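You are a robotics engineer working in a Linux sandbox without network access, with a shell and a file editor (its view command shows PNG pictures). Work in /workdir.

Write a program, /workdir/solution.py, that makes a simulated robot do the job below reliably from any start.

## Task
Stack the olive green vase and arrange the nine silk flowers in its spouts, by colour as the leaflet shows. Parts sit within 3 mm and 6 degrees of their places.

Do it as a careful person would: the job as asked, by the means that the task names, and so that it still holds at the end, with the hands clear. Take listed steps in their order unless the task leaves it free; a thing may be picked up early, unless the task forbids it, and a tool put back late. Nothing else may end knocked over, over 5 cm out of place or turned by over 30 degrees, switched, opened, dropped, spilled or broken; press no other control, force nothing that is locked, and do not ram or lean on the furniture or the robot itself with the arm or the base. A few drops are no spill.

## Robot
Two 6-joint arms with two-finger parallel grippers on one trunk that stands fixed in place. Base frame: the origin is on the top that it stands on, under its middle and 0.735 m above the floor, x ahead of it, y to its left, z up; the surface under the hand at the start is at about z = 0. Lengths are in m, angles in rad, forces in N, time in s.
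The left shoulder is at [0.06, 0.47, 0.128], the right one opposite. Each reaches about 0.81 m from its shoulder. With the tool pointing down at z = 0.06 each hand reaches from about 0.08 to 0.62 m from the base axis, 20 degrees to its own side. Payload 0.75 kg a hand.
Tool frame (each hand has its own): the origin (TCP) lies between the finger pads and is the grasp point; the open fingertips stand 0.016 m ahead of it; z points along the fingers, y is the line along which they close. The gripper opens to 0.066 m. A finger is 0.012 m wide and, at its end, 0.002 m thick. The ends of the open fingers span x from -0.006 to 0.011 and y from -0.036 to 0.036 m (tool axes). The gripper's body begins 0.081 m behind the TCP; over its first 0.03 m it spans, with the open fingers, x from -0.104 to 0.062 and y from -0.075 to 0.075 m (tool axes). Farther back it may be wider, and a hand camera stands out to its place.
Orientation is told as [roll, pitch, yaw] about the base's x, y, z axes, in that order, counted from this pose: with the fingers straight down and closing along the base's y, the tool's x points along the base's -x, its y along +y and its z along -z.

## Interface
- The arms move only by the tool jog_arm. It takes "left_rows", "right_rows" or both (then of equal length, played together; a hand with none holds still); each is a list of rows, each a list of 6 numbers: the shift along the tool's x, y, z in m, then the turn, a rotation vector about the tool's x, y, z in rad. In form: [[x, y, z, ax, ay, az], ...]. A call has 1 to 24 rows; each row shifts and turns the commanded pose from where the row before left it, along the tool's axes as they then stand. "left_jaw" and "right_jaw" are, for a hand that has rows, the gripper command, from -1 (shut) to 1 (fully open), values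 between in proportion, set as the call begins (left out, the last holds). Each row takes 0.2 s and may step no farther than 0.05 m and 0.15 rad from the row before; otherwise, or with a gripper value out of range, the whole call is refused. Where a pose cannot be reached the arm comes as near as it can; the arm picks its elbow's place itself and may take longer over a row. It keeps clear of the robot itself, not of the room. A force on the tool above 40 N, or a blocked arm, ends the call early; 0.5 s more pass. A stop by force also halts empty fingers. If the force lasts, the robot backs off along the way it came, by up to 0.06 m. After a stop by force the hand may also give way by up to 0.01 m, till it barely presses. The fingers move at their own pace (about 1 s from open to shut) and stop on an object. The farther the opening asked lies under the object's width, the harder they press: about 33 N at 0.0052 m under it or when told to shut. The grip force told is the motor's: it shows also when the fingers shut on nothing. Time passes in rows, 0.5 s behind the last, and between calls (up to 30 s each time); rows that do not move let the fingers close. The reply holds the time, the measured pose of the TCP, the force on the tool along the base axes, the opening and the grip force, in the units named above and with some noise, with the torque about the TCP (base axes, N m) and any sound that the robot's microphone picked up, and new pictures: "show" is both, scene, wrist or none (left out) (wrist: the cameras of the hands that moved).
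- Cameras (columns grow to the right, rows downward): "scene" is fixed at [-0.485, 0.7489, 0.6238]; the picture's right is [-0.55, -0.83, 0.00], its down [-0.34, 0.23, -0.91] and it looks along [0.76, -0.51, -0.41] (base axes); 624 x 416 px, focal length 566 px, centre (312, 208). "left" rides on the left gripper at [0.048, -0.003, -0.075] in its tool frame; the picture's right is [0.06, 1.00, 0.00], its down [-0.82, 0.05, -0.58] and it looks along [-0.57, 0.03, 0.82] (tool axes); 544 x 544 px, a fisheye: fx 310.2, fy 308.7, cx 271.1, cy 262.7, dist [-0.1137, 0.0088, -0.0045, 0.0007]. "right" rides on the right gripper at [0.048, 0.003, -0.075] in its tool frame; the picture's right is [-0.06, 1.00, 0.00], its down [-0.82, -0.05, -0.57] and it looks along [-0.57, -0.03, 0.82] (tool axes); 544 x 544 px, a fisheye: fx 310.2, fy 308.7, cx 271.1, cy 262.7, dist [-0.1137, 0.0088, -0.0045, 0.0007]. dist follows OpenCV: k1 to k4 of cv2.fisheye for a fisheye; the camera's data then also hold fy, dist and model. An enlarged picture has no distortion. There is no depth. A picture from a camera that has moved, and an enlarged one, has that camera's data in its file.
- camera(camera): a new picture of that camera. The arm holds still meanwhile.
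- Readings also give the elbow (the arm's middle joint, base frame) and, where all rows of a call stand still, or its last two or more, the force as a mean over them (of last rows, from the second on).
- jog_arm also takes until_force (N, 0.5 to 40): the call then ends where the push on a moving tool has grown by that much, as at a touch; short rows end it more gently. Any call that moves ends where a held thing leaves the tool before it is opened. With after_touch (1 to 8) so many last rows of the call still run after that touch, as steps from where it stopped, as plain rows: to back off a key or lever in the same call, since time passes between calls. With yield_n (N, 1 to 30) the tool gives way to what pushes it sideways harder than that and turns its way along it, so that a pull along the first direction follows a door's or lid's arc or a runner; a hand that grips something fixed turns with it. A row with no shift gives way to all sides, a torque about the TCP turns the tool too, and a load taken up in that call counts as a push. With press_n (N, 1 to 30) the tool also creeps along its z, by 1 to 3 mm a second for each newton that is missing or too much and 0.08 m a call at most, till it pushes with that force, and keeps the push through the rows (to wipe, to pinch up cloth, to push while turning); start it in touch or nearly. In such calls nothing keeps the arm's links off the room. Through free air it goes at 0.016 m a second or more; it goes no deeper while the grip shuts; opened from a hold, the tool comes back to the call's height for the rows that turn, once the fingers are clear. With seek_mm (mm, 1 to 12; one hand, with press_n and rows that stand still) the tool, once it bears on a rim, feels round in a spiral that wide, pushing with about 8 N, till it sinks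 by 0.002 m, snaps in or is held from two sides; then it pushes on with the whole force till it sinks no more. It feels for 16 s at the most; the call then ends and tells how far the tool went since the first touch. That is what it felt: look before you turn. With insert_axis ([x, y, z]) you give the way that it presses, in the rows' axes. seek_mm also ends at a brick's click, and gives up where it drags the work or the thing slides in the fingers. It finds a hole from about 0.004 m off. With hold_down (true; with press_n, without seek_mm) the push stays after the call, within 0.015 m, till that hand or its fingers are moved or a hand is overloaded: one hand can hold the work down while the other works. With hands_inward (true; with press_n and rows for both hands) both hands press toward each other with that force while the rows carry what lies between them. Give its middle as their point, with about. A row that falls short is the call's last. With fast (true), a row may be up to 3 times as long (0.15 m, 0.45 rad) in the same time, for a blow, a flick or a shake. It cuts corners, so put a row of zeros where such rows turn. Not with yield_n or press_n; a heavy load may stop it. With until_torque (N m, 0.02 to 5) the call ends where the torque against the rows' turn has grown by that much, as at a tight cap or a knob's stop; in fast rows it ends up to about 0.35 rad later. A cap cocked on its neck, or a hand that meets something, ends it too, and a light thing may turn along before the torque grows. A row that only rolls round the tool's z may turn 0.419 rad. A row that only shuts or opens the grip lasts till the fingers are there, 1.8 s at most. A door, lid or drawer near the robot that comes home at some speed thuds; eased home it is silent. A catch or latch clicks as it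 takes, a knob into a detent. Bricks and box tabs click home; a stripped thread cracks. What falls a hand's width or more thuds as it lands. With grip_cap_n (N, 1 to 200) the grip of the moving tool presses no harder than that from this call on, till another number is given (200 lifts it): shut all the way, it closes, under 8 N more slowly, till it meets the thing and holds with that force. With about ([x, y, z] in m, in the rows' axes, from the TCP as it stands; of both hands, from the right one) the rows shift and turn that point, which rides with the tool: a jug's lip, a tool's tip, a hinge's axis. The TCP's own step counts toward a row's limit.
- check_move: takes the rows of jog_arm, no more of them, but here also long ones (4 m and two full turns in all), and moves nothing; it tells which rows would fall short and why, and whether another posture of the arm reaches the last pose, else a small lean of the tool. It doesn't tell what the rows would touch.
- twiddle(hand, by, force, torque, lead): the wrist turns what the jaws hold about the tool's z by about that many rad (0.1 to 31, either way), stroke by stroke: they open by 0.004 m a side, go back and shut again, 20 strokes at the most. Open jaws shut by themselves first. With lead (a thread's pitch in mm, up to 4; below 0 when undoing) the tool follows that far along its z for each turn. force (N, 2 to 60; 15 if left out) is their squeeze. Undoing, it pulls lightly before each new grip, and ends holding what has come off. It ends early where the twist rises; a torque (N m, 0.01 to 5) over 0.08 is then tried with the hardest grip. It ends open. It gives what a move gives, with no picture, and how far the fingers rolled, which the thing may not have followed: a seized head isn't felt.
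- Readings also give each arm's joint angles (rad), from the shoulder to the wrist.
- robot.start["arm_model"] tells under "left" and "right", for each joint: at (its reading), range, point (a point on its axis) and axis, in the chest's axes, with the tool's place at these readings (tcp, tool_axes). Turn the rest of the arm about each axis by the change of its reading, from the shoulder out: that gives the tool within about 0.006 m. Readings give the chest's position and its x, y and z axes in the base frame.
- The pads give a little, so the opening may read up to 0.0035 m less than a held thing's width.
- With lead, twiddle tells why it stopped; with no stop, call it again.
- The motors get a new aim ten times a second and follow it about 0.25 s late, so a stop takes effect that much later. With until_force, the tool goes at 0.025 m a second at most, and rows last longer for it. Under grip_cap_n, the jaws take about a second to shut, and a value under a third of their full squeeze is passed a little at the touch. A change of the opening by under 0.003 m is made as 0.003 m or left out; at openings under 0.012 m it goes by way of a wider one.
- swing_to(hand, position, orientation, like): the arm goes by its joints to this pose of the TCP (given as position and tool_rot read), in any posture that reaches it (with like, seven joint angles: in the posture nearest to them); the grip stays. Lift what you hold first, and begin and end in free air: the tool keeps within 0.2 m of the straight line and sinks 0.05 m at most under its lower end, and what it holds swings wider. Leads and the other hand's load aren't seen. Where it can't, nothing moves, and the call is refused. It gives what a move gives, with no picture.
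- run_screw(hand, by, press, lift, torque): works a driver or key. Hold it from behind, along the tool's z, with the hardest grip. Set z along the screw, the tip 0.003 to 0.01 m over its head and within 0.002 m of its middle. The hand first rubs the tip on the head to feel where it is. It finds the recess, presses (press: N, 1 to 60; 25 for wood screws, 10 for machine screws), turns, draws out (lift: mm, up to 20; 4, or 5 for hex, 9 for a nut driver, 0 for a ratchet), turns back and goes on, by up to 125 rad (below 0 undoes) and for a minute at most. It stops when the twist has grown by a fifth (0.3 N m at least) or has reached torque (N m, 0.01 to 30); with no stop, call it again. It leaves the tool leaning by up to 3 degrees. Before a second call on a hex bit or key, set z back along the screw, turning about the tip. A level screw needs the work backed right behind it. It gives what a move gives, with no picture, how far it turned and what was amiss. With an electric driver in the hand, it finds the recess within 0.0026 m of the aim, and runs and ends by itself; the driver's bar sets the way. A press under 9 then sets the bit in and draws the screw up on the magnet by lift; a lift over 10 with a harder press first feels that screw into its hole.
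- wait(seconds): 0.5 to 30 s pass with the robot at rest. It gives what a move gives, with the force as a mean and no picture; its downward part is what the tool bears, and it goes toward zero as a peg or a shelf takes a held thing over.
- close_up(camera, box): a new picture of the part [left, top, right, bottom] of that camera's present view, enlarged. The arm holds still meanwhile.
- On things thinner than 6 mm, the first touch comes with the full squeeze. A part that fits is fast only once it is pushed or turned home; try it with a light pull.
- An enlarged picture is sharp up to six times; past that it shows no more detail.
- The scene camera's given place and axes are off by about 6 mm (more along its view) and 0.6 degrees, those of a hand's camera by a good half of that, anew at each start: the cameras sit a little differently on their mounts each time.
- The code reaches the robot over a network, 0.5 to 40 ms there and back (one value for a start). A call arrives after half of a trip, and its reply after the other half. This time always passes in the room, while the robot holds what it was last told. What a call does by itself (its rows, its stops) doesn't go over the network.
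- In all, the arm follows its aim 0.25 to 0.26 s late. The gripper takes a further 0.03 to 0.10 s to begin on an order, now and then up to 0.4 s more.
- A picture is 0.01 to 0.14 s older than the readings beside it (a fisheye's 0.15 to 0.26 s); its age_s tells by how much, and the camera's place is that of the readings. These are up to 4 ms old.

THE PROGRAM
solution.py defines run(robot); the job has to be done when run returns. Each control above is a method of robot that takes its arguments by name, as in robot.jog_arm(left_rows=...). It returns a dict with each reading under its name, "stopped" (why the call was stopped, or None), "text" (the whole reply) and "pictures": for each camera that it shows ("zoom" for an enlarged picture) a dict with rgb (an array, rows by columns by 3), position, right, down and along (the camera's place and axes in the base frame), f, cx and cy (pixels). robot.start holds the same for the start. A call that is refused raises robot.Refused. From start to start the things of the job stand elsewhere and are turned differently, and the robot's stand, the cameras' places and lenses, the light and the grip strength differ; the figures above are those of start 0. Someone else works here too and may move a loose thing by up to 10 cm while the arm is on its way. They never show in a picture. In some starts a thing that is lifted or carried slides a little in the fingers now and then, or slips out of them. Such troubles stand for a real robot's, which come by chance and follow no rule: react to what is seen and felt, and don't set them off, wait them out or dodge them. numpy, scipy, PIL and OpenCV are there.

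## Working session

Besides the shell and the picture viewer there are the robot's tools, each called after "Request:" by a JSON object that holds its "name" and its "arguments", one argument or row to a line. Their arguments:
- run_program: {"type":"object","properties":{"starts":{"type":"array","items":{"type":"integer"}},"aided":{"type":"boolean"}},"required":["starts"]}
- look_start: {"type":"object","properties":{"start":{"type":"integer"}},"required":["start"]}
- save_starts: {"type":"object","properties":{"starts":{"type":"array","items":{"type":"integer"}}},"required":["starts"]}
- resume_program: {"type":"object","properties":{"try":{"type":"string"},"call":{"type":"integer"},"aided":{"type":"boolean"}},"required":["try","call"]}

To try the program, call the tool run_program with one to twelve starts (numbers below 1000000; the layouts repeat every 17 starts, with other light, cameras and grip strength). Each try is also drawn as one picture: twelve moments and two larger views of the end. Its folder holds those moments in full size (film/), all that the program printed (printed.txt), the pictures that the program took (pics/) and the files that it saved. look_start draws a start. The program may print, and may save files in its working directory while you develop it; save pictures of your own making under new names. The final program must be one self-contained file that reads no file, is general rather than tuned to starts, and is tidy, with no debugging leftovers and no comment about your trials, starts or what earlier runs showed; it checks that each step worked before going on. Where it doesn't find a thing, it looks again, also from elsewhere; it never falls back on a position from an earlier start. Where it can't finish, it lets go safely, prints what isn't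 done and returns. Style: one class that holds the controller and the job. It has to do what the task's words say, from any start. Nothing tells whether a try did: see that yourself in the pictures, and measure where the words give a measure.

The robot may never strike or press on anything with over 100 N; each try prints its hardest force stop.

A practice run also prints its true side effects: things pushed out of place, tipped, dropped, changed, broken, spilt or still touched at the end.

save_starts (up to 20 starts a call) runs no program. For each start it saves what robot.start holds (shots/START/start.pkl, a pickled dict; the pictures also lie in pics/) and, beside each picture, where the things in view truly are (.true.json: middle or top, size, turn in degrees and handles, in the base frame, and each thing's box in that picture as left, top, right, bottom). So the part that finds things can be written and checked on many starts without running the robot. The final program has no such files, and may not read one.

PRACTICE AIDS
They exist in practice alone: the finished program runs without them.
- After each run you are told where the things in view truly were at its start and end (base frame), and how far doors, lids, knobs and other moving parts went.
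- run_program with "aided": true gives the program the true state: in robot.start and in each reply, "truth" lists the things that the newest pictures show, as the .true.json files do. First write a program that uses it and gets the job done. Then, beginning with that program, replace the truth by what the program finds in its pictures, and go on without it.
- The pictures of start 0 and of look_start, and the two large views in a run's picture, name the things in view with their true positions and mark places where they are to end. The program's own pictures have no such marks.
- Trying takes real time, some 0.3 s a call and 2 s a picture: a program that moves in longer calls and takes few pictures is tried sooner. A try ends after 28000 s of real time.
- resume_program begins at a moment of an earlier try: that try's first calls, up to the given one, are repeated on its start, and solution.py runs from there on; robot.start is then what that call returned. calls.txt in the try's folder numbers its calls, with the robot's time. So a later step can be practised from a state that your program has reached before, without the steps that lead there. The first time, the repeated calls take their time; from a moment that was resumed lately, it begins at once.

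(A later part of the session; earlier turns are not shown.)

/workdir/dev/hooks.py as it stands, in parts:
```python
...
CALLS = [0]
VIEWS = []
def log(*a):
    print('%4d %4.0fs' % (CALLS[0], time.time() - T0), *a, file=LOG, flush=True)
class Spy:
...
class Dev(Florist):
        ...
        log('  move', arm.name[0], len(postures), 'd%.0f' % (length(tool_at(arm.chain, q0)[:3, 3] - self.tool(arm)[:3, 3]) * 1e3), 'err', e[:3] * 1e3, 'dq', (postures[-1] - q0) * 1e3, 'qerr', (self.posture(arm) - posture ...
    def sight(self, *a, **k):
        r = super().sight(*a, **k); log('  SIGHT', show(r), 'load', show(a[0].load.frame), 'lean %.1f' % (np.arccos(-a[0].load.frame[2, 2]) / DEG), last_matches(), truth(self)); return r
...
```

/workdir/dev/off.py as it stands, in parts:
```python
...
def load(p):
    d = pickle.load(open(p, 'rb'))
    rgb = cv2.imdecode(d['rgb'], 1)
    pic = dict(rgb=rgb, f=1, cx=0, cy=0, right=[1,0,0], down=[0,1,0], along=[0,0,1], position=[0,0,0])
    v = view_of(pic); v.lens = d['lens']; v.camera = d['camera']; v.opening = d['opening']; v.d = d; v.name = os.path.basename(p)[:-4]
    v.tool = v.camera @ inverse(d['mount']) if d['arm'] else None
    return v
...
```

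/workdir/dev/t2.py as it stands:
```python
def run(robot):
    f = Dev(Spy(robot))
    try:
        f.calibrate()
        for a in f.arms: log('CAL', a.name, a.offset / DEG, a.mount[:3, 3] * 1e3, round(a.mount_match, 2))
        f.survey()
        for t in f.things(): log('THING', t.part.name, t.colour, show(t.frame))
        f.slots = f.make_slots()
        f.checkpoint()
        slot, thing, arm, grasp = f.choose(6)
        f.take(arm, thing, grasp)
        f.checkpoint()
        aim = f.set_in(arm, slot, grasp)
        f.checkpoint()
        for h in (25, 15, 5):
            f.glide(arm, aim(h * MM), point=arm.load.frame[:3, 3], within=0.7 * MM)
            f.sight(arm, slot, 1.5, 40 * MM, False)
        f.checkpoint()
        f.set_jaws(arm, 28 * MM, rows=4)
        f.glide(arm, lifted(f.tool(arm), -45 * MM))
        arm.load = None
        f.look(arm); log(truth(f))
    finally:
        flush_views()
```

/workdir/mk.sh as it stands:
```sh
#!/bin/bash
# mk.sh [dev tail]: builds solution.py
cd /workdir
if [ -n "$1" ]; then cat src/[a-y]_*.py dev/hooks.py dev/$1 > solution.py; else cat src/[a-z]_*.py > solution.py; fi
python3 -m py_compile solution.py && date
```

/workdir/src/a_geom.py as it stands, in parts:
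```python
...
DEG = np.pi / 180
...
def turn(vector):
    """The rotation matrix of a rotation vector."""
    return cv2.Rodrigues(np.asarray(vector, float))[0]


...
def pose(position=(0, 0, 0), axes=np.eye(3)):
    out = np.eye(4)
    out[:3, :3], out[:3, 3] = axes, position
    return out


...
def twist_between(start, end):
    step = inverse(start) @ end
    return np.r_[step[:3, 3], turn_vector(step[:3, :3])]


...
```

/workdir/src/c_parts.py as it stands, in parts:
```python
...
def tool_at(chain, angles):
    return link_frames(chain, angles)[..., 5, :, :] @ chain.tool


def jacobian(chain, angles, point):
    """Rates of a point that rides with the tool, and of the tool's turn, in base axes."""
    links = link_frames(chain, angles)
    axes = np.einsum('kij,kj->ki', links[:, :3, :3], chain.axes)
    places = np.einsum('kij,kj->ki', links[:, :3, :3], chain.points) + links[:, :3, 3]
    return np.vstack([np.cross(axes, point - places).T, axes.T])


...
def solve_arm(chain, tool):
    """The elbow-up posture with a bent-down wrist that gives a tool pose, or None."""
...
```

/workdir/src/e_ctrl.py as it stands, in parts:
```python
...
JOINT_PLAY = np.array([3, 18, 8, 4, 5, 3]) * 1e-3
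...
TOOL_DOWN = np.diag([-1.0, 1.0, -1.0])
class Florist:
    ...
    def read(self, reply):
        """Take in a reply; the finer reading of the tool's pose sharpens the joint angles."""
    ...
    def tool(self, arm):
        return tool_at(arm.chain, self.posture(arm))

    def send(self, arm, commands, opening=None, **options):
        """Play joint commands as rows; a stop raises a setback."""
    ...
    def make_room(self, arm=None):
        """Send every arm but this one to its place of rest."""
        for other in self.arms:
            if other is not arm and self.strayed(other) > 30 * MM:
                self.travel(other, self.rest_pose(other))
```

View /tmp/m.png

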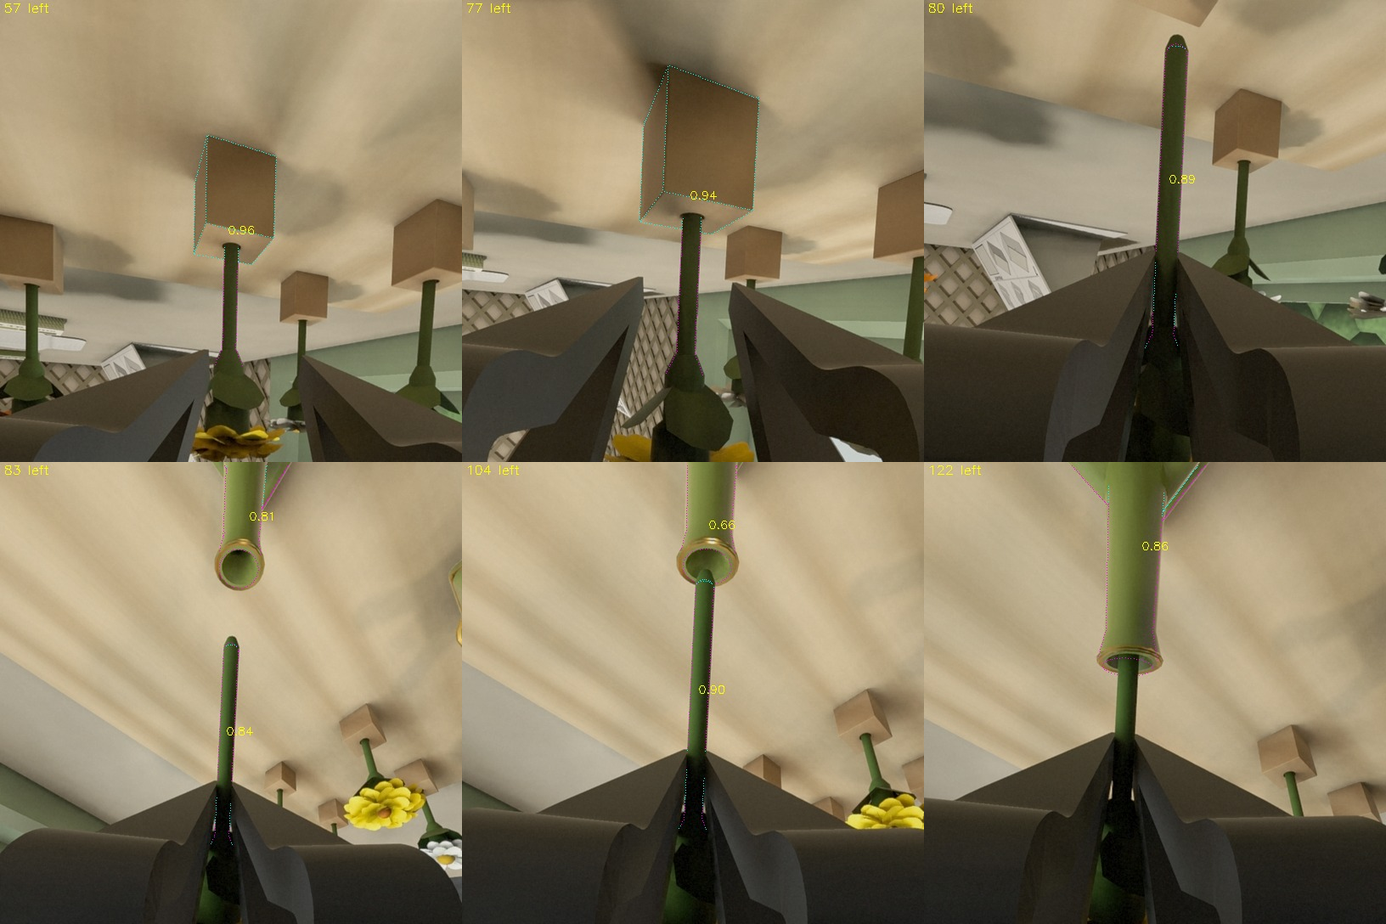

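```bash
cd /workdir && python3 - <<'EOF'
s=open('/workdir/dev/hooks.py').read()
s=s.replace('''    def sight(self''','''    def send(self, arm, commands, *a, **k):
        try: super().send(arm, commands, *a, **k)
        finally:
            L = self.robot.last
            SENDS.append(dict(call=CALLS[0], arm=arm.name, command=arm.command.copy(), angles=arm.angles.copy(), F=L[arm.name + '_wrist_force'], M=L[arm.name + '_torque'], commands=np.array(commands), play=np.copy(arm.play), chain=arm.chain, t=L['time']))
            pickle.dump(SENDS, open('sends.pkl', 'wb'))
    def sight(self''',1)
s=s.replace("VIEWS = []","VIEWS = []\nSENDS = []")
open('/workdir/dev/hooks.py','w').write(s)
EOF
./mk.sh t2.py
```

```text
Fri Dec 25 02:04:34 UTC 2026
```

Request:
{"name": "run_program", "arguments": {
  "starts": [3],
  "aided": true
}}

```text
start 3: the program crashed; ended at 148 s after 70 calls; force stops 0; side effects: none; picture: runs/011_start3/film.png
truly, at the start (base frame, m): vase tier middle [0.186, 0.137, 0.057], turned -78.0 degrees; vase neck middle [0.254, -0.206, 0.047], turned -78.0 degrees; silk marigold middle [0.344, 0.309, 0.067], turned -78.0 degrees; silk marigold middle [0.362, -0.229, 0.067], turned -78.0 degrees; silk marigold middle [0.292, -0.336, 0.067], turned -78.0 degrees; silk marigold middle [0.281, 0.198, 0.067], turned -78.0 degrees; silk daisy middle [0.458, -0.301, 0.067], turned -78.0 degrees; silk daisy middle [0.158, 0.269, 0.067], turned -78.0 degrees; silk daisy middle [0.251, 0.289, 0.067], turned -78.0 degrees; silk daisy middle [0.458, -0.205, 0.067], turned -78.0 degrees; silk marigold middle [0.373, 0.218, 0.067], turned -78.0 degrees; spouted vase middle [0.252, -0.028, 0.059], turned -78.0 degrees; flower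 kit board middle [0.335, -0.01, 0.02], turned -78.0 degrees; leaflet middle [0.566, 0.431, 0.133], turned -84.0 degrees
truly, at the end (base frame, m): vase tier middle [0.132, 0.085, 0.057], turned -71.0 degrees; vase neck middle [0.239, -0.248, 0.047], turned -71.0 degrees; silk marigold middle [0.266, 0.272, 0.067], turned -72.0 degrees; silk marigold middle [0.347, -0.261, 0.067], turned -71.0 degrees; silk marigold middle [0.292, -0.374, 0.067], turned -71.0 degrees; silk marigold middle [0.217, 0.154, 0.067], turned -72.0 degrees; silk daisy middle [0.452, -0.32, 0.067], turned -71.0 degrees; silk daisy middle [0.087, 0.211, 0.067], turned -72.0 degrees; silk daisy middle [0.177, 0.241, 0.067], turned -72.0 degrees; silk daisy middle [0.44, -0.224, 0.067], turned -71.0 degrees; silk marigold middle [0.309, 0.189, 0.067], turned -88.0 degrees; flower kit board middle [0.296, -0.044, 0.02], turned -71.0 degrees; spouted vase middle [0.216, -0.071, 0.059], turned -71.0 degrees; leaflet middle [0.566, 0.431, 0.133], turned -84.0 degrees
Traceback (most recent call last):
  File "solution.py", line 1390, in run
    aim = f.set_in(arm, slot, grasp)
  File "solution.py", line 1277, in set_in
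    self.travel(arm, aim(part.depth + 28 * MM))
    ~~~~~~~~~~~^^^^^^^^^^^^^^^^^^^^^^^^^^^^^^^^
  File "solution.py", line 891, in travel
    self.follow(arm, postures[np.round(share * (len(postures) - 1)).astype(int)],
    ~~~~~~~~~~~^^^^^^^^^^^^^^^^^^^^^^^^^^^^^^^^^^^^^^^^^^^^^^^^^^^^^^^^^^^^^^^^^^
  File "solution.py", line 1338, in follow
    super().follow(arm, postures, **k)
    ~~~~~~~~~~~~~~^^^^^^^^^^^^^^^^^^^^
  File "solution.py", line 748, in follow
    self.send(arm, commands + commands[-1:], **options)
    ~~~~~~~~~^^^^^^^^^^^^^^^^^^^^^^^^^^^^^^^^^^^^^^^^^^
  File "solution.py", line 1342, in send
    try: super().send(arm, commands, *a, **k)
         ~~~~~~~~~~~~^^^^^^^^^^^^^^^^^^^^^^^^
  File "solution.py", line 731, in send
    raise self.Setback(f'the {arm.name} arm was stopped: {self.stopped}')
<run_path>.Florist.Setback: the right arm was stopped: stopped in row 14 (right hand): the held thing left the tool; the commanded pose is now the measured one
```

```bash
cd /workdir && grep -v "  move" runs/011_start3/log.txt | cut -c1-200; tail -14 runs/011_start3/log.txt | grep move | cut -c1-200; tail -5 runs/011_start3/calls.txt | cut -c1-200; diff <(cut -c1-150 runs/010_start3/log.txt | cut -c11- | head -30) <(cut -c1-150 runs/011_start3/log.txt | cut -c11-| head -30) | head -5
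```

```text
  30   44s CAL left [ 1.5  0.9 -0.5 -3.1  2.1 -2.1] [ 50.   -1.8 -74.9] 0.95
  30   44s CAL right [ 1.2  1.2 -0.8 -2.9  3.   2.7] [ 45.2   2.8 -70.3] 0.97
  54   87s THING vase base None [241.5 -28.5  10. ] yaw 11.9 tilt 0.0
  54   87s THING vase tier None [178.6 133.9  10. ] yaw 12.7 tilt 0.0
  54   87s THING vase neck None [ 243.4 -208.6   10. ] yaw 12.5 tilt 0.0
  54   87s THING flower orange [364.9 214.7  10. ] yaw 10.6 tilt 0.0
  54   87s THING flower orange [337.7 306.6  10. ] yaw 16.6 tilt 0.0
  54   87s THING flower white [ 447.3 -299.3   10. ] yaw 17.9 tilt 0.0
  54   87s THING flower white [ 447.3 -205.8   10. ] yaw 11.9 tilt 0.0
  54   87s THING flower orange [ 283.1 -337.2   10. ] yaw 11.5 tilt 0.0
  54   87s THING flower yellow [ 351.5 -230.8   10. ] yaw 11.1 tilt 0.0
  54   87s THING flower white [243.2 287.2  10. ] yaw 17.2 tilt 0.0
  54   87s THING flower white [150.4 267.4  10. ] yaw 11.3 tilt 0.0
  54   87s THING flower yellow [272.7 197.   10. ] yaw 10.8 tilt 0.0
  54   87s CHECKPOINT
  58   96s   LOCATE [360.5 221.3   4.6] yaw 13.1 tilt 0.5 0.76/174 0.95/193
  60   98s   LOCATE [360.1 221.2   4.1] yaw 13.4 tilt 0.5 0.93/244
  66  102s   LOCATE [360.1 220.9   4.3] yaw 13.8 tilt 0.4 0.86/271
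  69  106s   LOAD pad [-0.9  0.  -1.1] lean 70.3 side 1.4 0.83/149
  69  106s CHECKPOINT
  70  110s STOPPED jog_arm stopped in row 14 (right hand): the held thing left the tool; the commanded pose is now the measured one
  57   95s   move r 39 d559 err [3.5 0.6 4.4] dq [  347.8  1518.6  -837.1  1497.4  -913.3 -1697.5] qerr [  2.4  18.4 -22.6 -17.6   3.7  24.9] F [-4.3, -6.1, 2.4] o28.0
  59   97s   move r 3 d18 err [5.1 1.3 3.8] dq [   3.8   65.1 -106.7  -52.    37.2   52.9] qerr [  3.   14.7 -10.    0.3   0.4  -3.4] F [-5.8, -8.5, 2.6] o28.0
  61   99s   move r 7 d32 err [ 4.9 -0.5  0.7] dq [  30.1  148.7 -276.  -177.8   -1.4  226.9] qerr [-1.4  5.5  0.2 -6.6  1.7  0.9] F [-7.1, -9.7, 3.3] o28.0
  62   99s   move r 1 d4 err [ 1.   0.1 -0.1] dq [ 1.5 -5.1 -2.6  0.   0.   0. ] qerr [-1.9  4.  -6.9 -7.7  9.6 10.2] F [-4.1, -5.2, -0.2] o28.0
  63  100s   move r 1 d1 err [1.  0.2 0.7] dq [ 0.2  1.4 -4.4  0.   0.   0. ] qerr [  0.3   2.6   0.6   9.4  -1.6 -11.9] F [-6.5, -10.0, 2.2] o28.0
  64  100s   move r 1 d1 err [-0.1 -0.6  0.4] dq [-0.4 -3.4  3.1  0.   0.   0. ] qerr [  0.8   3.2 -10.4 -21.4  -0.7  26. ] F [0.6, 2.1, -0.4] o28.0
  65  101s   move r 1 d0 err [ 0.2 -0.3  0.2] dq [ 0.3 -3.9  6.3  0.   0.   0. ] qerr [-0.6  3.3 -5.3 -0.8  2.   0.2] F [1.0, 1.7, 0.3] o28.0
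  68  105s   move r 10 d23 err [23.   1.3  8.7] dq [  -0.7  -56.9  -48.8 -132.3   39.3  164.7] qerr [  1.5  38.5 -14.1 -18.1   7.1  19.1] F [-0.7, -0.9, -4.5] o4.9
66 138.4 s close_up
67 141.1 s jog_arm
68 144.0 s jog_arm
69 144.1 s close_up
70 148.1 s jog_arm
1,30c1,30
<    move l 19 d168 err [ 2.5 -0.3 -1.9] dq [ -53.2 -737.2  543.5   18.3 -188.1 -744.3] qerr [ -1.4 -19.2  11.2   2.5  -7.5   3.2] F [2.7, -2.
<    move r 14 d101 err [ 0.4 -2.3  0.1] dq [  -81.7  -355.6   409.7    -1.1   -78.3 -1071.7] qerr [-4.8 -4.1  5.5 -2.7 -5.3 -3.5] F [4.0, 5.0
<    move r 8 d129 err [-0.5  2.   0.4] dq [ 226.1   84.7  109.     4.  -364.2    4.1] qerr [ 4.1  5.9 -7.5  1.1  7.5  3.3] F [0.6, 2.2, 3.7] 
<    move r 18 d110 err [1.4 1.7 1.5] dq [ -523.    -52.1   242.5   588.7  -145.2 -1452.1] qerr [ -2.9  -4.1  13.9   7.6  -6.3 -11.1] F [4.9, 
```

View /workdir/runs/011_start3/film.png

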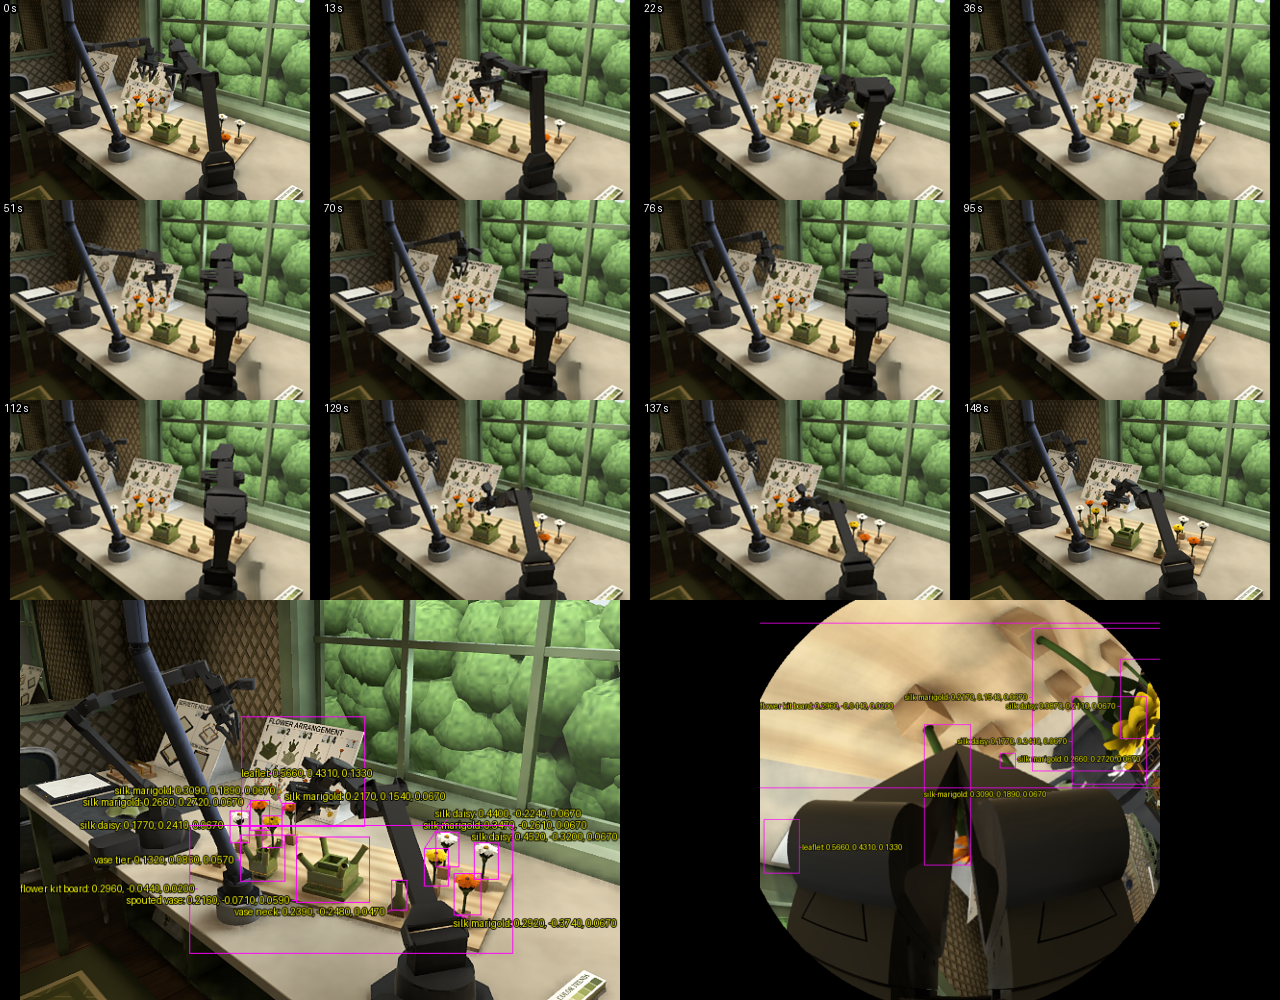

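```bash
cd /workdir && cat > /tmp/a.py <<'EOF'
exec(open('/workdir/dev/off.py').read())
np.set_printoptions(precision=2,linewidth=220)
S=pickle.load(open('runs/011_start3/sends.pkl','rb'))
for s in S[:-1]:
    J=jacobian(s['chain'],s['angles'],tool_at(s['chain'],s['angles'])[:3,3])
    tau=J.T@np.r_[s['F'],s['M']]
    print(s['call'],s['arm'][0],'q',(s['angles']/DEG).round().astype(int),'push',((s['command']-s['angles'])*1e3).round().astype(int),'tau',tau,'play1',(s['play'][:,1]*1e3).round())
EOF
python3 /tmp/a.py
```

```text
3 l q [ 37 -38 112   1  84  -3] push [ 0 -1 -2  1  0 -4] tau [-0.05  0.02 -1.5  -0.02 -0.82 -0.01] play1 [-18.  18.]
4 r q [ 56   2  75   0 102  -1] push [  1 -21  10  -2  -7  -1] tau [ 0.03 -0.39 -2.37 -0.02 -1.43 -0.  ] play1 [-18.  18.]
7 r q [69  7 81  0 82  0] push [ -1  11  15   5 -11  -2] tau [-0.35 -0.59 -0.63 -0.18 -0.07 -0.03] play1 [-19.  18.]
9 r q [ 40   2  98  32  71 -85] push [  0 -13  -5   0   2   4] tau [-0.23  0.03 -1.92  0.36 -1.18  0.  ] play1 [-20.  16.]
11 r q [ 50 -23 128  30  41 -48] push [  6  -7   0 -12  -2  14] tau [-0.65 -0.11 -1.86  0.11 -1.01  0.04] play1 [-18.  16.]
14 r q [ 91 -16 121 -30  51  62] push [ -7  20 -15  15  -3 -12] tau [-0.5   0.33  1.79  0.19  0.9   0.  ] play1 [-15.  18.]
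16 r q [ 87   7  85 -18  80  75] push [-12  14 -13  14  -1  -8] tau [-0.4   0.52  2.53  0.2   1.51 -0.  ] play1 [-14.  18.]
19 r q [ 36 -39 111   5  82  -5] push [ 12   5   0 -13   3   7] tau [ 0.14 -0.18 -1.79  0.22 -1.13  0.  ] play1 [-15.  17.]
21 l q [70 17 68 -1 85  0] push [-4  9 -6 13 -2 -4] tau [-0.08  0.78  2.55 -0.01  1.64 -0.04] play1 [-15.  19.]
23 l q [ 45  14  82  33  75 -77] push [ -4 -30  12   7  -7  -9] tau [-0.55  0.37 -2.05  0.27 -1.64 -0.01] play1 [-16.  16.]
25 l q [ 55  -9 116  27  41 -40] push [  0 -18   6  11  -5   1] tau [-0.85  0.14 -2.14  0.09 -1.23  0.02] play1 [-19.  15.]
27 l q [ 86  -4 109 -27  51  58] push [ -3  12 -14  16   0  -9] tau [-0.18  0.49  2.39  0.4   1.15  0.02] play1 [-19.  15.]
29 l q [ 85  19  69 -17  84  73] push [ -7   8 -11  15   4  -3] tau [-0.6   0.9   2.88  0.1   1.86 -0.04] play1 [-19.  14.]
31 l q [55  1 76  3 99  1] push [ -4 -17  -3   8   8  -2] tau [-0.17 -0.19 -2.1  -0.09 -1.63 -0.  ] play1 [-20.  12.]
35 l q [ 48 -18  98  -1  92  42] push [ -3 -12   6   3  -5   0] tau [ 0.2   0.32 -1.9   0.16 -1.27 -0.01] play1 [-19.  13.]
38 l q [ 35 -39 112   5  83  -1] push [ 0  1 -1  2 -2 -1] tau [ 0.23  0.26 -1.29  0.26 -0.8   0.02] play1 [-17.  13.]
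39 r q [55  0 76  3 99 -3] push [  5  20 -17  -3   9   0] tau [-0.32  0.86  2.26 -0.21  1.05 -0.01] play1 [-12.  18.]
42 r q [ 49 -19  99  -1  92  37] push [-1 -4 -4 -5  5  4] tau [ 0.11 -0.   -1.89  0.04 -1.06 -0.03] play1 [-12.  19.]
44 r q [ 50 -34 111   7  89 -21] push [ 5  0  0 -4 -1  3] tau [ 0.01 -0.26 -1.88  0.12 -0.83 -0.03] play1 [-9. 20.]
47 r q [ 28 -16  97   8  85 -26] push [ 11  24 -23 -15   1  16] tau [ 0.18  0.2   1.84 -0.08  1.22  0.01] play1 [-7. 21.]
49 r q [ 68   9  65   5 110  18] push [ -1  20 -23   3  14  -4] tau [ 0.21  1.05  2.21 -0.02  1.01  0.03] play1 [-6. 22.]
52 r q [ 35 -39 112   5  82  -6] push [ 21   1  -1 -21  -5  19] tau [ 0.14 -0.33 -1.85  0.2  -0.78  0.01] play1 [-7. 21.]
53 l q [ 50 -32 111   6  89 -15] push [ -1  17 -13   5   8   0] tau [-0.05  0.37  1.83 -0.14  0.68 -0.01] play1 [-14.  15.]
55 l q [ 34 -38 112   5  83  -2] push [14 -3 -2 -9 -1 21] tau [ 0.01  0.17 -1.52  0.07 -0.86 -0.03] play1 [-14.  15.]
57 r q [  54   49   63   90   30 -102] push [  1   4   4  16  -5 -18] tau [ 0.9  -1.46  0.3  -0.11  0.95 -0.04] play1 [-4. 22.]
59 r q [  55   54   56   87   32 -100] push [ 0  4 -6 -5  7  4] tau [ 0.8  -1.5   0.55 -0.07  0.93  0.04] play1 [-6. 19.]
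61 r q [ 57  63  40  76  32 -86] push [  3   8 -10   2   5   2] tau [ 1.51 -1.98  0.    0.12  1.23  0.03] play1 [-8. 13.]
62 r q [ 56  63  40  76  33 -86] push [  4 -13  -3   9  -4  -8] tau [ 1.09  0.45  0.95 -0.15  0.85  0.02] play1 [-9. 10.]
63 r q [ 57  63  39  76  32 -87] push [ 3  6 -6  0 -3  4] tau [ 1.27 -1.09  0.56 -0.02  1.42  0.04] play1 [-12.   9.]
64 r q [ 57  63  39  75  32 -85] push [  3 -15  14  21  -2 -22] tau [ 0.18  0.21 -0.08 -0.06 -0.24 -0.06] play1 [-12.   7.]
65 r q [ 57  63  39  75  32 -85] push [  3 -17  15  22  -4 -22] tau [-0.28 -0.37 -0.45  0.09 -0.38 -0.  ] play1 [-14.   7.]
67 r q [ 57  63  39  75  33 -86] push [  3 -18  14  18  -4 -12] tau [ 0.19 -0.14  0.38 -0.02  0.41  0.03] play1 [-16.   6.]
68 r q [ 57  62  36  67  35 -75] push [  2 -55  12  17  -1 -17] tau [ 0.07  3.28  2.06 -0.47  0.23 -0.02] play1 [-16.   6.]
```

```bash
cd /workdir && cat > /tmp/a.py <<'EOF'
exec(open('/workdir/dev/off.py').read())
np.set_printoptions(precision=1,linewidth=220)
S=pickle.load(open('runs/011_start3/sends.pkl','rb'))
for arm in ('left','right'):
    D=[s for s in S[:-3] if s['arm']==arm]
    ch=D[0]['chain']
    start=pickle.load(open('/workdir/shots/3/start.pkl','rb'))
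    q0=np.array(start[arm+'_joint angles'])[ch.real]
    def sim(x):
        d=pose(x[:3],turn(x[3:6])); q=q0.copy(); out=[]
        for s in D:
            for c in s['commands']:
                t=solve_arm(ch,d@tool_at(ch,c))
                q=np.clip(q,t-x[6:12]-x[12:18],t+x[6:12]-x[12:18])
            out.append(s['angles']-q); q=s['angles'].copy()
        return np.array(out)
    x0=np.r_[np.zeros(6),JOINT_PLAY,np.zeros(6)]
    print(arm,'rms before',sim(x0).std(0)*1e3)
    r=least_squares(lambda x:np.r_[sim(x).ravel()/3e-3,x[12:]/5e-3],x0,loss='soft_l1',x_scale=1e-3)
    print('delta',r.x[:6]*1e3,'play',r.x[6:12]*1e3,'sag',r.x[12:]*1e3,'rms',sim(r.x).std(0)*1e3)
    for s,e in zip(D,sim(r.x)): print(s['call'],(e*1e3).round().astype(int),end='; ')
    print()
EOF
python3 /tmp/a.py
```

```text
left rms before [ 6.3 10.7  4.9  8.   3.8  7.5]
delta [ -3.7  -1.2   2.4 -10.1 -15.4 -18.8] play [-15.9  12.4   6.9   1.4   5.1   2.4] sag [ 0.  -7.4 -7.2  0.  -4.4 -3.3] rms [3.8 7.9 2.9 3.3 2.3 5.6]
3 [ 1 -9  2  0 -1  3]; 21 [ 0  3 -1 -3  4  3]; 23 [ 2 17 -2 -2 -3  5]; 25 [-1  5 -1 -7  0  1]; 27 [ 0 -2  1  1  2  1]; 29 [ 2  3  0  1 -2  0]; 31 [-1  6  8  1 -5 -3]; 35 [ 0  1 -3  1  2 -1]; 38 [  2 -12   0  -2   2   1]; 53 [-3 -3  0  2  0 -4]; 55 [-12  -7   1   6   1 -17]; 
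right rms before [ 7.8 10.1  8.  11.3  5.3 11.9]
delta [  1.5   4.7   8.3  21.6 -10.3  -1.7] play [ 2.8 11.4 11.   3.2  4.3 -2.5] sag [  0.  -14.1  -7.9   2.5  -1.8   0. ] rms [2.1 6.5 5.7 5.8 4.4 7.8]
4 [-2 16 -7 -1  5  2]; 7 [ 1  5 -9  0  8  0]; 9 [ 1  5  9 -6 -7  4]; 11 [-3  0  3  1  1 -7]; 14 [ 0 -9 -1  4  3 -4]; 16 [ 2 -1 -2  2  4  1]; 19 [  2 -10  -1   2   4   8]; 39 [ 0 -2 -2 -2 -3  1]; 42 [ 3 -1  5 -2 -6 -1]; 44 [ 2 -5  0  3  0  2]; 47 [-2 -8  0  4 -4 -4]; 49 [ 1 -4  6 -3 -8  2]; 52 [-6 -6 -1  5  3 -5]; 57 [  1  10 -13 -11  -1  16]; 59 [ 2  8 -2  5 -3 -8]; 61 [  0   2   9   5  -3 -13]; 62 [-2  0  2 -3  7 -2]; 63 [ -1   3   6   9  -2 -15]; 64 [ -1   2  -7 -14  -1  12]; 65 [-1  4  1 -9  2 12]; 
```

```bash
cd /workdir && cat > dev/t3.py <<'EOF'
def run(robot):
    f = Dev(Spy(robot))
    np.set_printoptions(precision=0)
    f.make_room(f.arms[1])
    arm = f.arms[1]
    for Q in ([57, 35, 39, 75, 32, -85], [43, -20, 115, 95, 42, -92]):
        Q = np.array(Q) * DEG
        T = tool_at(arm.chain, Q)
        like = np.zeros(7); like[arm.chain.real] = Q
        r = f.robot.swing_to(hand=arm.name, position=T[:3, 3].tolist(), orientation=Rotation.from_matrix(T[:3, :3] @ TOOL_DOWN).as_euler('xyz').tolist(), like=like.tolist())
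        f.read(r); arm.command = Q.copy(); arm.aim = T
        log('swing', (arm.angles - Q) * 1e3, r['text'][:150].replace('\n', ' '))
        def go(d, rows=2):
            f.send(arm, [Q + np.array(d) * 1e-3] * rows)
            log(np.array(d), '->', (arm.angles - Q) * 1e3, f.robot.last['right_wrist_force'])
        go([0] * 6); go([0] * 6)
        for d in ([0, -10, 20, 0, 0, 0], [0, -10, 20, 0, 0, 0], [0] * 6, [0, 10, -20, 0, 0, 0], [0] * 6): go(d)
        for v in (10, 20, 30, 40, 30, 20, 10, 0, -10, -20, -30, -40, -30, -10, 0): go([0, v, 0, 0, 0, 0])
        for v in (8, 16, 24, 32, 24, 16, 8, 0, -8, -16, -24, -8, 0): go([0, 0, v, 0, 0, 0])
EOF
./mk.sh t3.py
```

```text
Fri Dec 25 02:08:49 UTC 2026
```

Request:
{"name": "run_program", "arguments": {
  "starts": [3]
}}

```text
start 3: the program ran to its end; ended at 77 s after 73 calls; force stops 0; side effects: none; picture: runs/012_start3/film.png
truly, at the start (base frame, m): vase tier middle [0.186, 0.137, 0.057], turned -78.0 degrees; vase neck middle [0.254, -0.206, 0.047], turned -78.0 degrees; silk marigold middle [0.344, 0.309, 0.067], turned -78.0 degrees; silk marigold middle [0.362, -0.229, 0.067], turned -78.0 degrees; silk marigold middle [0.292, -0.336, 0.067], turned -78.0 degrees; silk marigold middle [0.281, 0.198, 0.067], turned -78.0 degrees; silk daisy middle [0.458, -0.301, 0.067], turned -78.0 degrees; silk daisy middle [0.158, 0.269, 0.067], turned -78.0 degrees; silk daisy middle [0.251, 0.289, 0.067], turned -78.0 degrees; silk daisy middle [0.458, -0.205, 0.067], turned -78.0 degrees; silk marigold middle [0.373, 0.218, 0.067], turned -78.0 degrees; spouted vase middle [0.252, -0.028, 0.059], turned -78.0 degrees; flower kit board middle [0.335, -0.01, 0.02], turned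 -78.0 degrees; leaflet middle [0.566, 0.431, 0.133], turned -84.0 degrees
truly, at the end (base frame, m): vase tier middle [0.186, 0.137, 0.057], turned -78.0 degrees; vase neck middle [0.254, -0.206, 0.047], turned -78.0 degrees; silk marigold middle [0.344, 0.309, 0.067], turned -78.0 degrees; silk marigold middle [0.362, -0.229, 0.067], turned -78.0 degrees; silk marigold middle [0.281, 0.198, 0.067], turned -78.0 degrees; silk daisy middle [0.458, -0.301, 0.067], turned -78.0 degrees; silk daisy middle [0.158, 0.269, 0.067], turned -78.0 degrees; silk daisy middle [0.251, 0.289, 0.067], turned -78.0 degrees; silk daisy middle [0.458, -0.205, 0.067], turned -78.0 degrees; silk marigold middle [0.373, 0.218, 0.067], turned -78.0 degrees; spouted vase middle [0.252, -0.028, 0.059], turned -78.0 degrees; leaflet middle [0.566, 0.431, 0.133], turned -84.0 degrees; flower kit board middle [0.335, -0.01, 0.02], turned -78.0 degrees
```

```bash
cd /workdir && cut -c12- runs/012_start3/log.txt | cut -c1-170
```

```text
  move l 19 d167 err [ 2.  0. -1.] dq [ -53. -737.  544.   18. -188. -744.] qerr [ -5. -14.   9.   5.  -6.  -4.] F [2.6, -2.1, 4.1] o66.1
swing [ 4.  4. 23.  2.  2. -5.] time: 7.4 left_position: [0.2382, 0.3318, 0.3003] left_tool_rot: [-0.004, -0.384, -0.693] left_wrist_force: [2.5, -2.5, 2.9] left_torque: 
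[0 0 0 0 0 0] -> [ 4.  4. 22.  3.  1. -7.] [-6.1, -7.4, -2.6]
[0 0 0 0 0 0] -> [ 4.  4. 21.  4.  1. -6.] [-6.3, -6.8, -2.1]
[  0 -10  20   0   0   0] -> [ 1.  6. 20. -5.  4.  6.] [-3.8, -5.0, -0.9]
[  0 -10  20   0   0   0] -> [ 2.  6. 20. -7.  3.  5.] [-1.9, -4.1, -0.5]
[0 0 0 0 0 0] -> [ 2.  9. 12. -9.  6.  6.] [-6.7, -8.6, -2.6]
[  0  10 -20   0   0   0] -> [ 1. 13.  3. -1.  1. -7.] [-6.1, -8.6, -2.7]
[0 0 0 0 0 0] -> [ 0. 14.  8. -3.  1. -2.] [1.1, 2.4, 1.1]
[ 0 10  0  0  0  0] -> [ 1. 17.  9. -6.  0.  5.] [-6.1, -7.6, -2.0]
[ 0 20  0  0  0  0] -> [  0.  30.   5. -12.   2.   8.] [-6.3, -6.9, -1.9]
[ 0 30  0  0  0  0] -> [  0.  43.   1. -13.   3.  12.] [-3.8, -5.5, -0.4]
[ 0 40  0  0  0  0] -> [  0.  55.  -5. -17.   4.  13.] [-1.8, -2.8, 0.0]
[ 0 30  0  0  0  0] -> [  0.  55.  -6. -13.   5.   9.] [3.2, 3.6, 2.0]
[ 0 20  0  0  0  0] -> [  0.  55.  -5. -16.   4.  10.] [-3.0, -4.1, -2.0]
[ 0 10  0  0  0  0] -> [ -0.  55.  -9. -12.   5.  10.] [2.5, 2.5, -0.4]
[0 0 0 0 0 0] -> [  0.  56.  -0.  10.   4. -13.] [7.8, 10.3, 1.8]
[  0 -10   0   0   0   0] -> [-0. 43.  1. -2.  3. -5.] [7.0, 10.9, 1.9]
[  0 -20   0   0   0   0] -> [ 0. 37. -0. -3.  3. -1.] [4.8, 7.0, 0.2]
[  0 -30   0   0   0   0] -> [-0. 18.  7. -2.  4. -1.] [3.2, 5.0, -0.7]
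[  0 -40   0   0   0   0] -> [-0. 15.  7. -7.  3.  7.] [0.1, 2.1, -1.6]
[  0 -30   0   0   0   0] -> [-0. 14.  7. -5.  4. -1.] [-1.6, -1.7, -3.6]
[  0 -10   0   0   0   0] -> [-0. 14.  6. -9.  3.  7.] [-4.4, -5.4, -2.7]
[0 0 0 0 0 0] -> [-0. 15.  6. -0.  3. -5.] [2.7, 3.7, 3.2]
[0 0 8 0 0 0] -> [-0. 14. 10.  1.  2. -4.] [1.3, 1.0, 1.9]
[ 0  0 16  0  0  0] -> [ 0. 15. 13.  4.  2. -6.] [-1.1, -0.8, 0.4]
[ 0  0 24  0  0  0] -> [  0.  16.  17. -12.   3.   8.] [2.5, 1.7, 1.8]
[ 0  0 32  0  0  0] -> [ 0. 16. 25. -3.  3. -0.] [2.4, 2.2, 2.1]
[ 0  0 24  0  0  0] -> [ 0. 16. 26. -9.  3.  7.] [-0.8, -2.6, -0.3]
[ 0  0 16  0  0  0] -> [  1.  15.  14. -22.   2.  21.] [-1.8, -4.3, -0.7]
[0 0 8 0 0 0] -> [  0.  16.  13. -12.   3.   7.] [-1.9, -3.5, -0.9]
[0 0 0 0 0 0] -> [  0.  15.   4. -26.   2.  23.] [-6.9, -8.5, -3.8]
[ 0  0 -8  0  0  0] -> [ -0.  16.   1. -11.   1.   7.] [-3.7, -5.6, -2.5]
[  0   0 -16   0   0   0] -> [  1.  15.  -6. -17.  -2.  14.] [-5.9, -6.7, -2.8]
[  0   0 -24   0   0   0] -> [  0.  16.  -8. -17.   0.  10.] [-2.8, -2.3, -1.7]
[ 0  0 -8  0  0  0] -> [  1.  16.  -7. -13.  -2.   7.] [-0.8, -2.2, 0.2]
[0 0 0 0 0 0] -> [ 0. 16. -2. -7.  0.  3.] [1.3, 2.8, 1.8]
swing [  5.  28.  -3. -10.  -9.   2.] time: 43.6 left_position: [0.2369, 0.3326, 0.3006] left_tool_rot: [-0.005, -0.389, -0.691] left_wrist_force: [0.6, -1.0, 0.8] left_t
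[0 0 0 0 0 0] -> [  6.  26.  -0.  -9. -10.   2.] [4.4, 4.5, 1.9]
[0 0 0 0 0 0] -> [  6.  26.   0.  -9. -10.   2.] [3.3, 4.9, 2.4]
[  0 -10  20   0   0   0] -> [ 5. 14. 22. -3. -9.  1.] [5.5, 4.8, 1.9]
[  0 -10  20   0   0   0] -> [ 5. 14. 23. -3. -8.  2.] [4.3, 5.0, 2.3]
[0 0 0 0 0 0] -> [  5.  14.  14.  -9. -10.   6.] [-0.3, -2.0, -3.6]
[  0  10 -20   0   0   0] -> [ 4. 14. -6. -9. -9. -1.] [-4.3, -1.3, -2.7]
[0 0 0 0 0 0] -> [ 2. 14.  1. -5.  1. -1.] [3.2, 2.5, 2.5]
[ 0 10  0  0  0  0] -> [  1.  14.   4.   7.   2. -14.] [1.2, 0.4, 2.8]
[ 0 20  0  0  0  0] -> [ 1. 21.  5. -4.  2. -8.] [-1.4, -1.7, 0.0]
[ 0 30  0  0  0  0] -> [ 0. 32.  5. -7.  2. -0.] [-2.4, -0.9, -1.3]
[ 0 40  0  0  0  0] -> [ 0. 42.  6. -2.  3. -3.] [-2.3, -0.7, 0.3]
[ 0 30  0  0  0  0] -> [-1. 42.  6. -5.  3.  0.] [-2.6, 0.7, -0.6]
[ 0 20  0  0  0  0] -> [ -1.  43.   5. -12.   3.   6.] [0.6, 1.5, -1.1]
[ 0 10  0  0  0  0] -> [ -1.  42.   4. -10.   3.   2.] [2.3, 1.0, -0.6]
[0 0 0 0 0 0] -> [-0. 34.  4. -7.  2.  1.] [2.5, 2.1, -1.4]
[  0 -10   0   0   0   0] -> [ -1.  18.   3. -12.   2.   7.] [3.3, 1.4, -0.4]
[  0 -20   0   0   0   0] -> [ -0.   7.   4. -12.   2.   6.] [2.8, 3.4, 1.4]
[  0 -30   0   0   0   0] -> [-0. -2.  3. -4.  1.  1.] [3.4, 2.9, 1.6]
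[  0 -40   0   0   0   0] -> [ -0. -11.   3.  -5.   2.  -1.] [3.8, 3.7, 1.3]
[  0 -30   0   0   0   0] -> [ -1. -11.   4.  -7.   3.   1.] [2.1, 1.9, -0.5]
[  0 -10   0   0   0   0] -> [ -1. -11.   5.  -0.   4.  -5.] [-1.5, 0.5, 1.6]
[0 0 0 0 0 0] -> [-2. -5.  5. -3.  5.  1.] [-1.2, -0.8, 2.1]
[0 0 8 0 0 0] -> [ -2.  -5.  10. -10.   3.   5.] [-0.1, 0.5, 1.7]
[ 0  0 16  0  0  0] -> [ -2.  -1.  22.   1.   3. -11.] [0.5, 0.5, 3.3]
[ 0  0 24  0  0  0] -> [-1.  0. 25. -2.  4. -5.] [0.1, 0.6, 2.7]
[ 0  0 32  0  0  0] -> [-3.  1. 32. -2.  4. -1.] [-0.5, -0.5, 2.2]
[ 0  0 24  0  0  0] -> [-4.  3. 32. -9.  6.  1.] [-3.6, -1.5, -2.1]
[ 0  0 16  0  0  0] -> [ -4.   3.  30. -10.   6.   6.] [-3.4, -2.9, -2.7]
[0 0 8 0 0 0] -> [ -5.   3.  18. -15.   6.   9.] [-3.3, -2.8, -3.1]
[0 0 0 0 0 0] -> [-4.  4. 14. -8.  6.  3.] [-3.4, -3.6, -3.1]
[ 0  0 -8  0  0  0] -> [ -4.   4.   5. -13.   5.   7.] [-1.9, -3.0, -2.4]
[  0   0 -16   0   0   0] -> [-6.  4. -0. -9.  7.  5.] [-4.8, -1.5, -2.8]
[  0   0 -24   0   0   0] -> [ -6.   4. -12. -18.   6.  13.] [-3.0, -2.9, -2.5]
[ 0  0 -8  0  0  0] -> [ -5.   4.  -9. -10.   6.   5.] [1.2, 0.7, 3.2]
[0 0 0 0 0 0] -> [-5.  4.  7. -3.  6. -0.] [0.5, 1.9, 2.6]
```

```bash
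cd /workdir && cat > dev/t3.py <<'EOF'
def run(robot):
    f = Dev(Spy(robot))
    np.set_printoptions(precision=0)
    f.make_room(f.arms[1])
    arm = f.arms[1]
    Q = np.array([43, -20, 115, 95, 42, -92]) * DEG
    T = tool_at(arm.chain, Q)
    like = np.zeros(7); like[arm.chain.real] = Q
    def swing():
        r = f.robot.swing_to(hand=arm.name, position=T[:3, 3].tolist(), orientation=Rotation.from_matrix(T[:3, :3] @ TOOL_DOWN).as_euler('xyz').tolist(), like=like.tolist())
        f.read(r); arm.command = Q.copy(); arm.aim = T
        log('swing', (arm.angles - Q) * 1e3, r['time'])
    def raw(rows, tag):
        f.read(f.robot.jog_arm(right_rows=rows))
        log(tag, (arm.angles - Q) * 1e3, twist_between(T, f.tool(arm)) * 1e3, f.robot.last['time'])
    def go(d, rows=1):
        f.send(arm, list(np.linspace(arm.command, Q + np.array(d) * 1e-3, rows + 1)[1:]))
        log(np.array(d), rows, '->', (arm.angles - Q) * 1e3, f.robot.last['time'])
    swing(); swing()
    for k in range(3): raw([[0] * 6] * 24, 'noop')
    for s in (1, 1, -1, -1): raw([[0, s * 0.0004, 0, 0, 0, 0]] * 24, 'y%+d' % s)
    for s in (1, 1, -1, -1): raw([[0, s * 0.00004, 0, 0, 0, s * 0.0004]] * 24, 'ysmall%+d' % s)
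    swing()
    for v in (8, 16, 24, 32, 24, 16, 8, 0, -8, -16, -24, -8, 0): go([0, 0, v, 0, 0, 0], 10)
    for v in (20, 40, 20, 0, -20, -40, -20, 0): go([0, v, 0, 0, 0, 0], 10)
    swing()
    for v in (100, 0, 100, 0, 100, 0): go([0, 0, 0, 0, 0, v], 3)
    for v in (100, 0, 100, 0, 100, 0): go([v, 0, 0, 0, 0, 0], 3)
EOF
./mk.sh t3.py
```

```text
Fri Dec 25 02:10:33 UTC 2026
```

Request:
{"name": "run_program", "arguments": {
  "starts": [3]
}}

```text
start 3: the program ran to its end; ended at 136 s after 49 calls; force stops 0; side effects: none; picture: runs/013_start3/film.png
truly, at the start (base frame, m): vase tier middle [0.186, 0.137, 0.057], turned -78.0 degrees; vase neck middle [0.254, -0.206, 0.047], turned -78.0 degrees; silk marigold middle [0.344, 0.309, 0.067], turned -78.0 degrees; silk marigold middle [0.362, -0.229, 0.067], turned -78.0 degrees; silk marigold middle [0.292, -0.336, 0.067], turned -78.0 degrees; silk marigold middle [0.281, 0.198, 0.067], turned -78.0 degrees; silk daisy middle [0.458, -0.301, 0.067], turned -78.0 degrees; silk daisy middle [0.158, 0.269, 0.067], turned -78.0 degrees; silk daisy middle [0.251, 0.289, 0.067], turned -78.0 degrees; silk daisy middle [0.458, -0.205, 0.067], turned -78.0 degrees; silk marigold middle [0.373, 0.218, 0.067], turned -78.0 degrees; spouted vase middle [0.252, -0.028, 0.059], turned -78.0 degrees; flower kit board middle [0.335, -0.01, 0.02], turned -78.0 degrees; leaflet middle [0.566, 0.431, 0.133], turned -84.0 degrees
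truly, at the end (base frame, m): vase tier middle [0.186, 0.137, 0.057], turned -78.0 degrees; vase neck middle [0.254, -0.206, 0.047], turned -78.0 degrees; silk marigold middle [0.344, 0.309, 0.067], turned -78.0 degrees; silk marigold middle [0.362, -0.229, 0.067], turned -78.0 degrees; silk marigold middle [0.281, 0.198, 0.067], turned -78.0 degrees; silk daisy middle [0.458, -0.301, 0.067], turned -78.0 degrees; silk daisy middle [0.158, 0.269, 0.067], turned -78.0 degrees; silk daisy middle [0.251, 0.289, 0.067], turned -78.0 degrees; silk daisy middle [0.458, -0.205, 0.067], turned -78.0 degrees; silk marigold middle [0.373, 0.218, 0.067], turned -78.0 degrees; spouted vase middle [0.252, -0.028, 0.059], turned -78.0 degrees; leaflet middle [0.566, 0.431, 0.133], turned -84.0 degrees; flower kit board middle [0.335, -0.01, 0.02], turned -78.0 degrees
```

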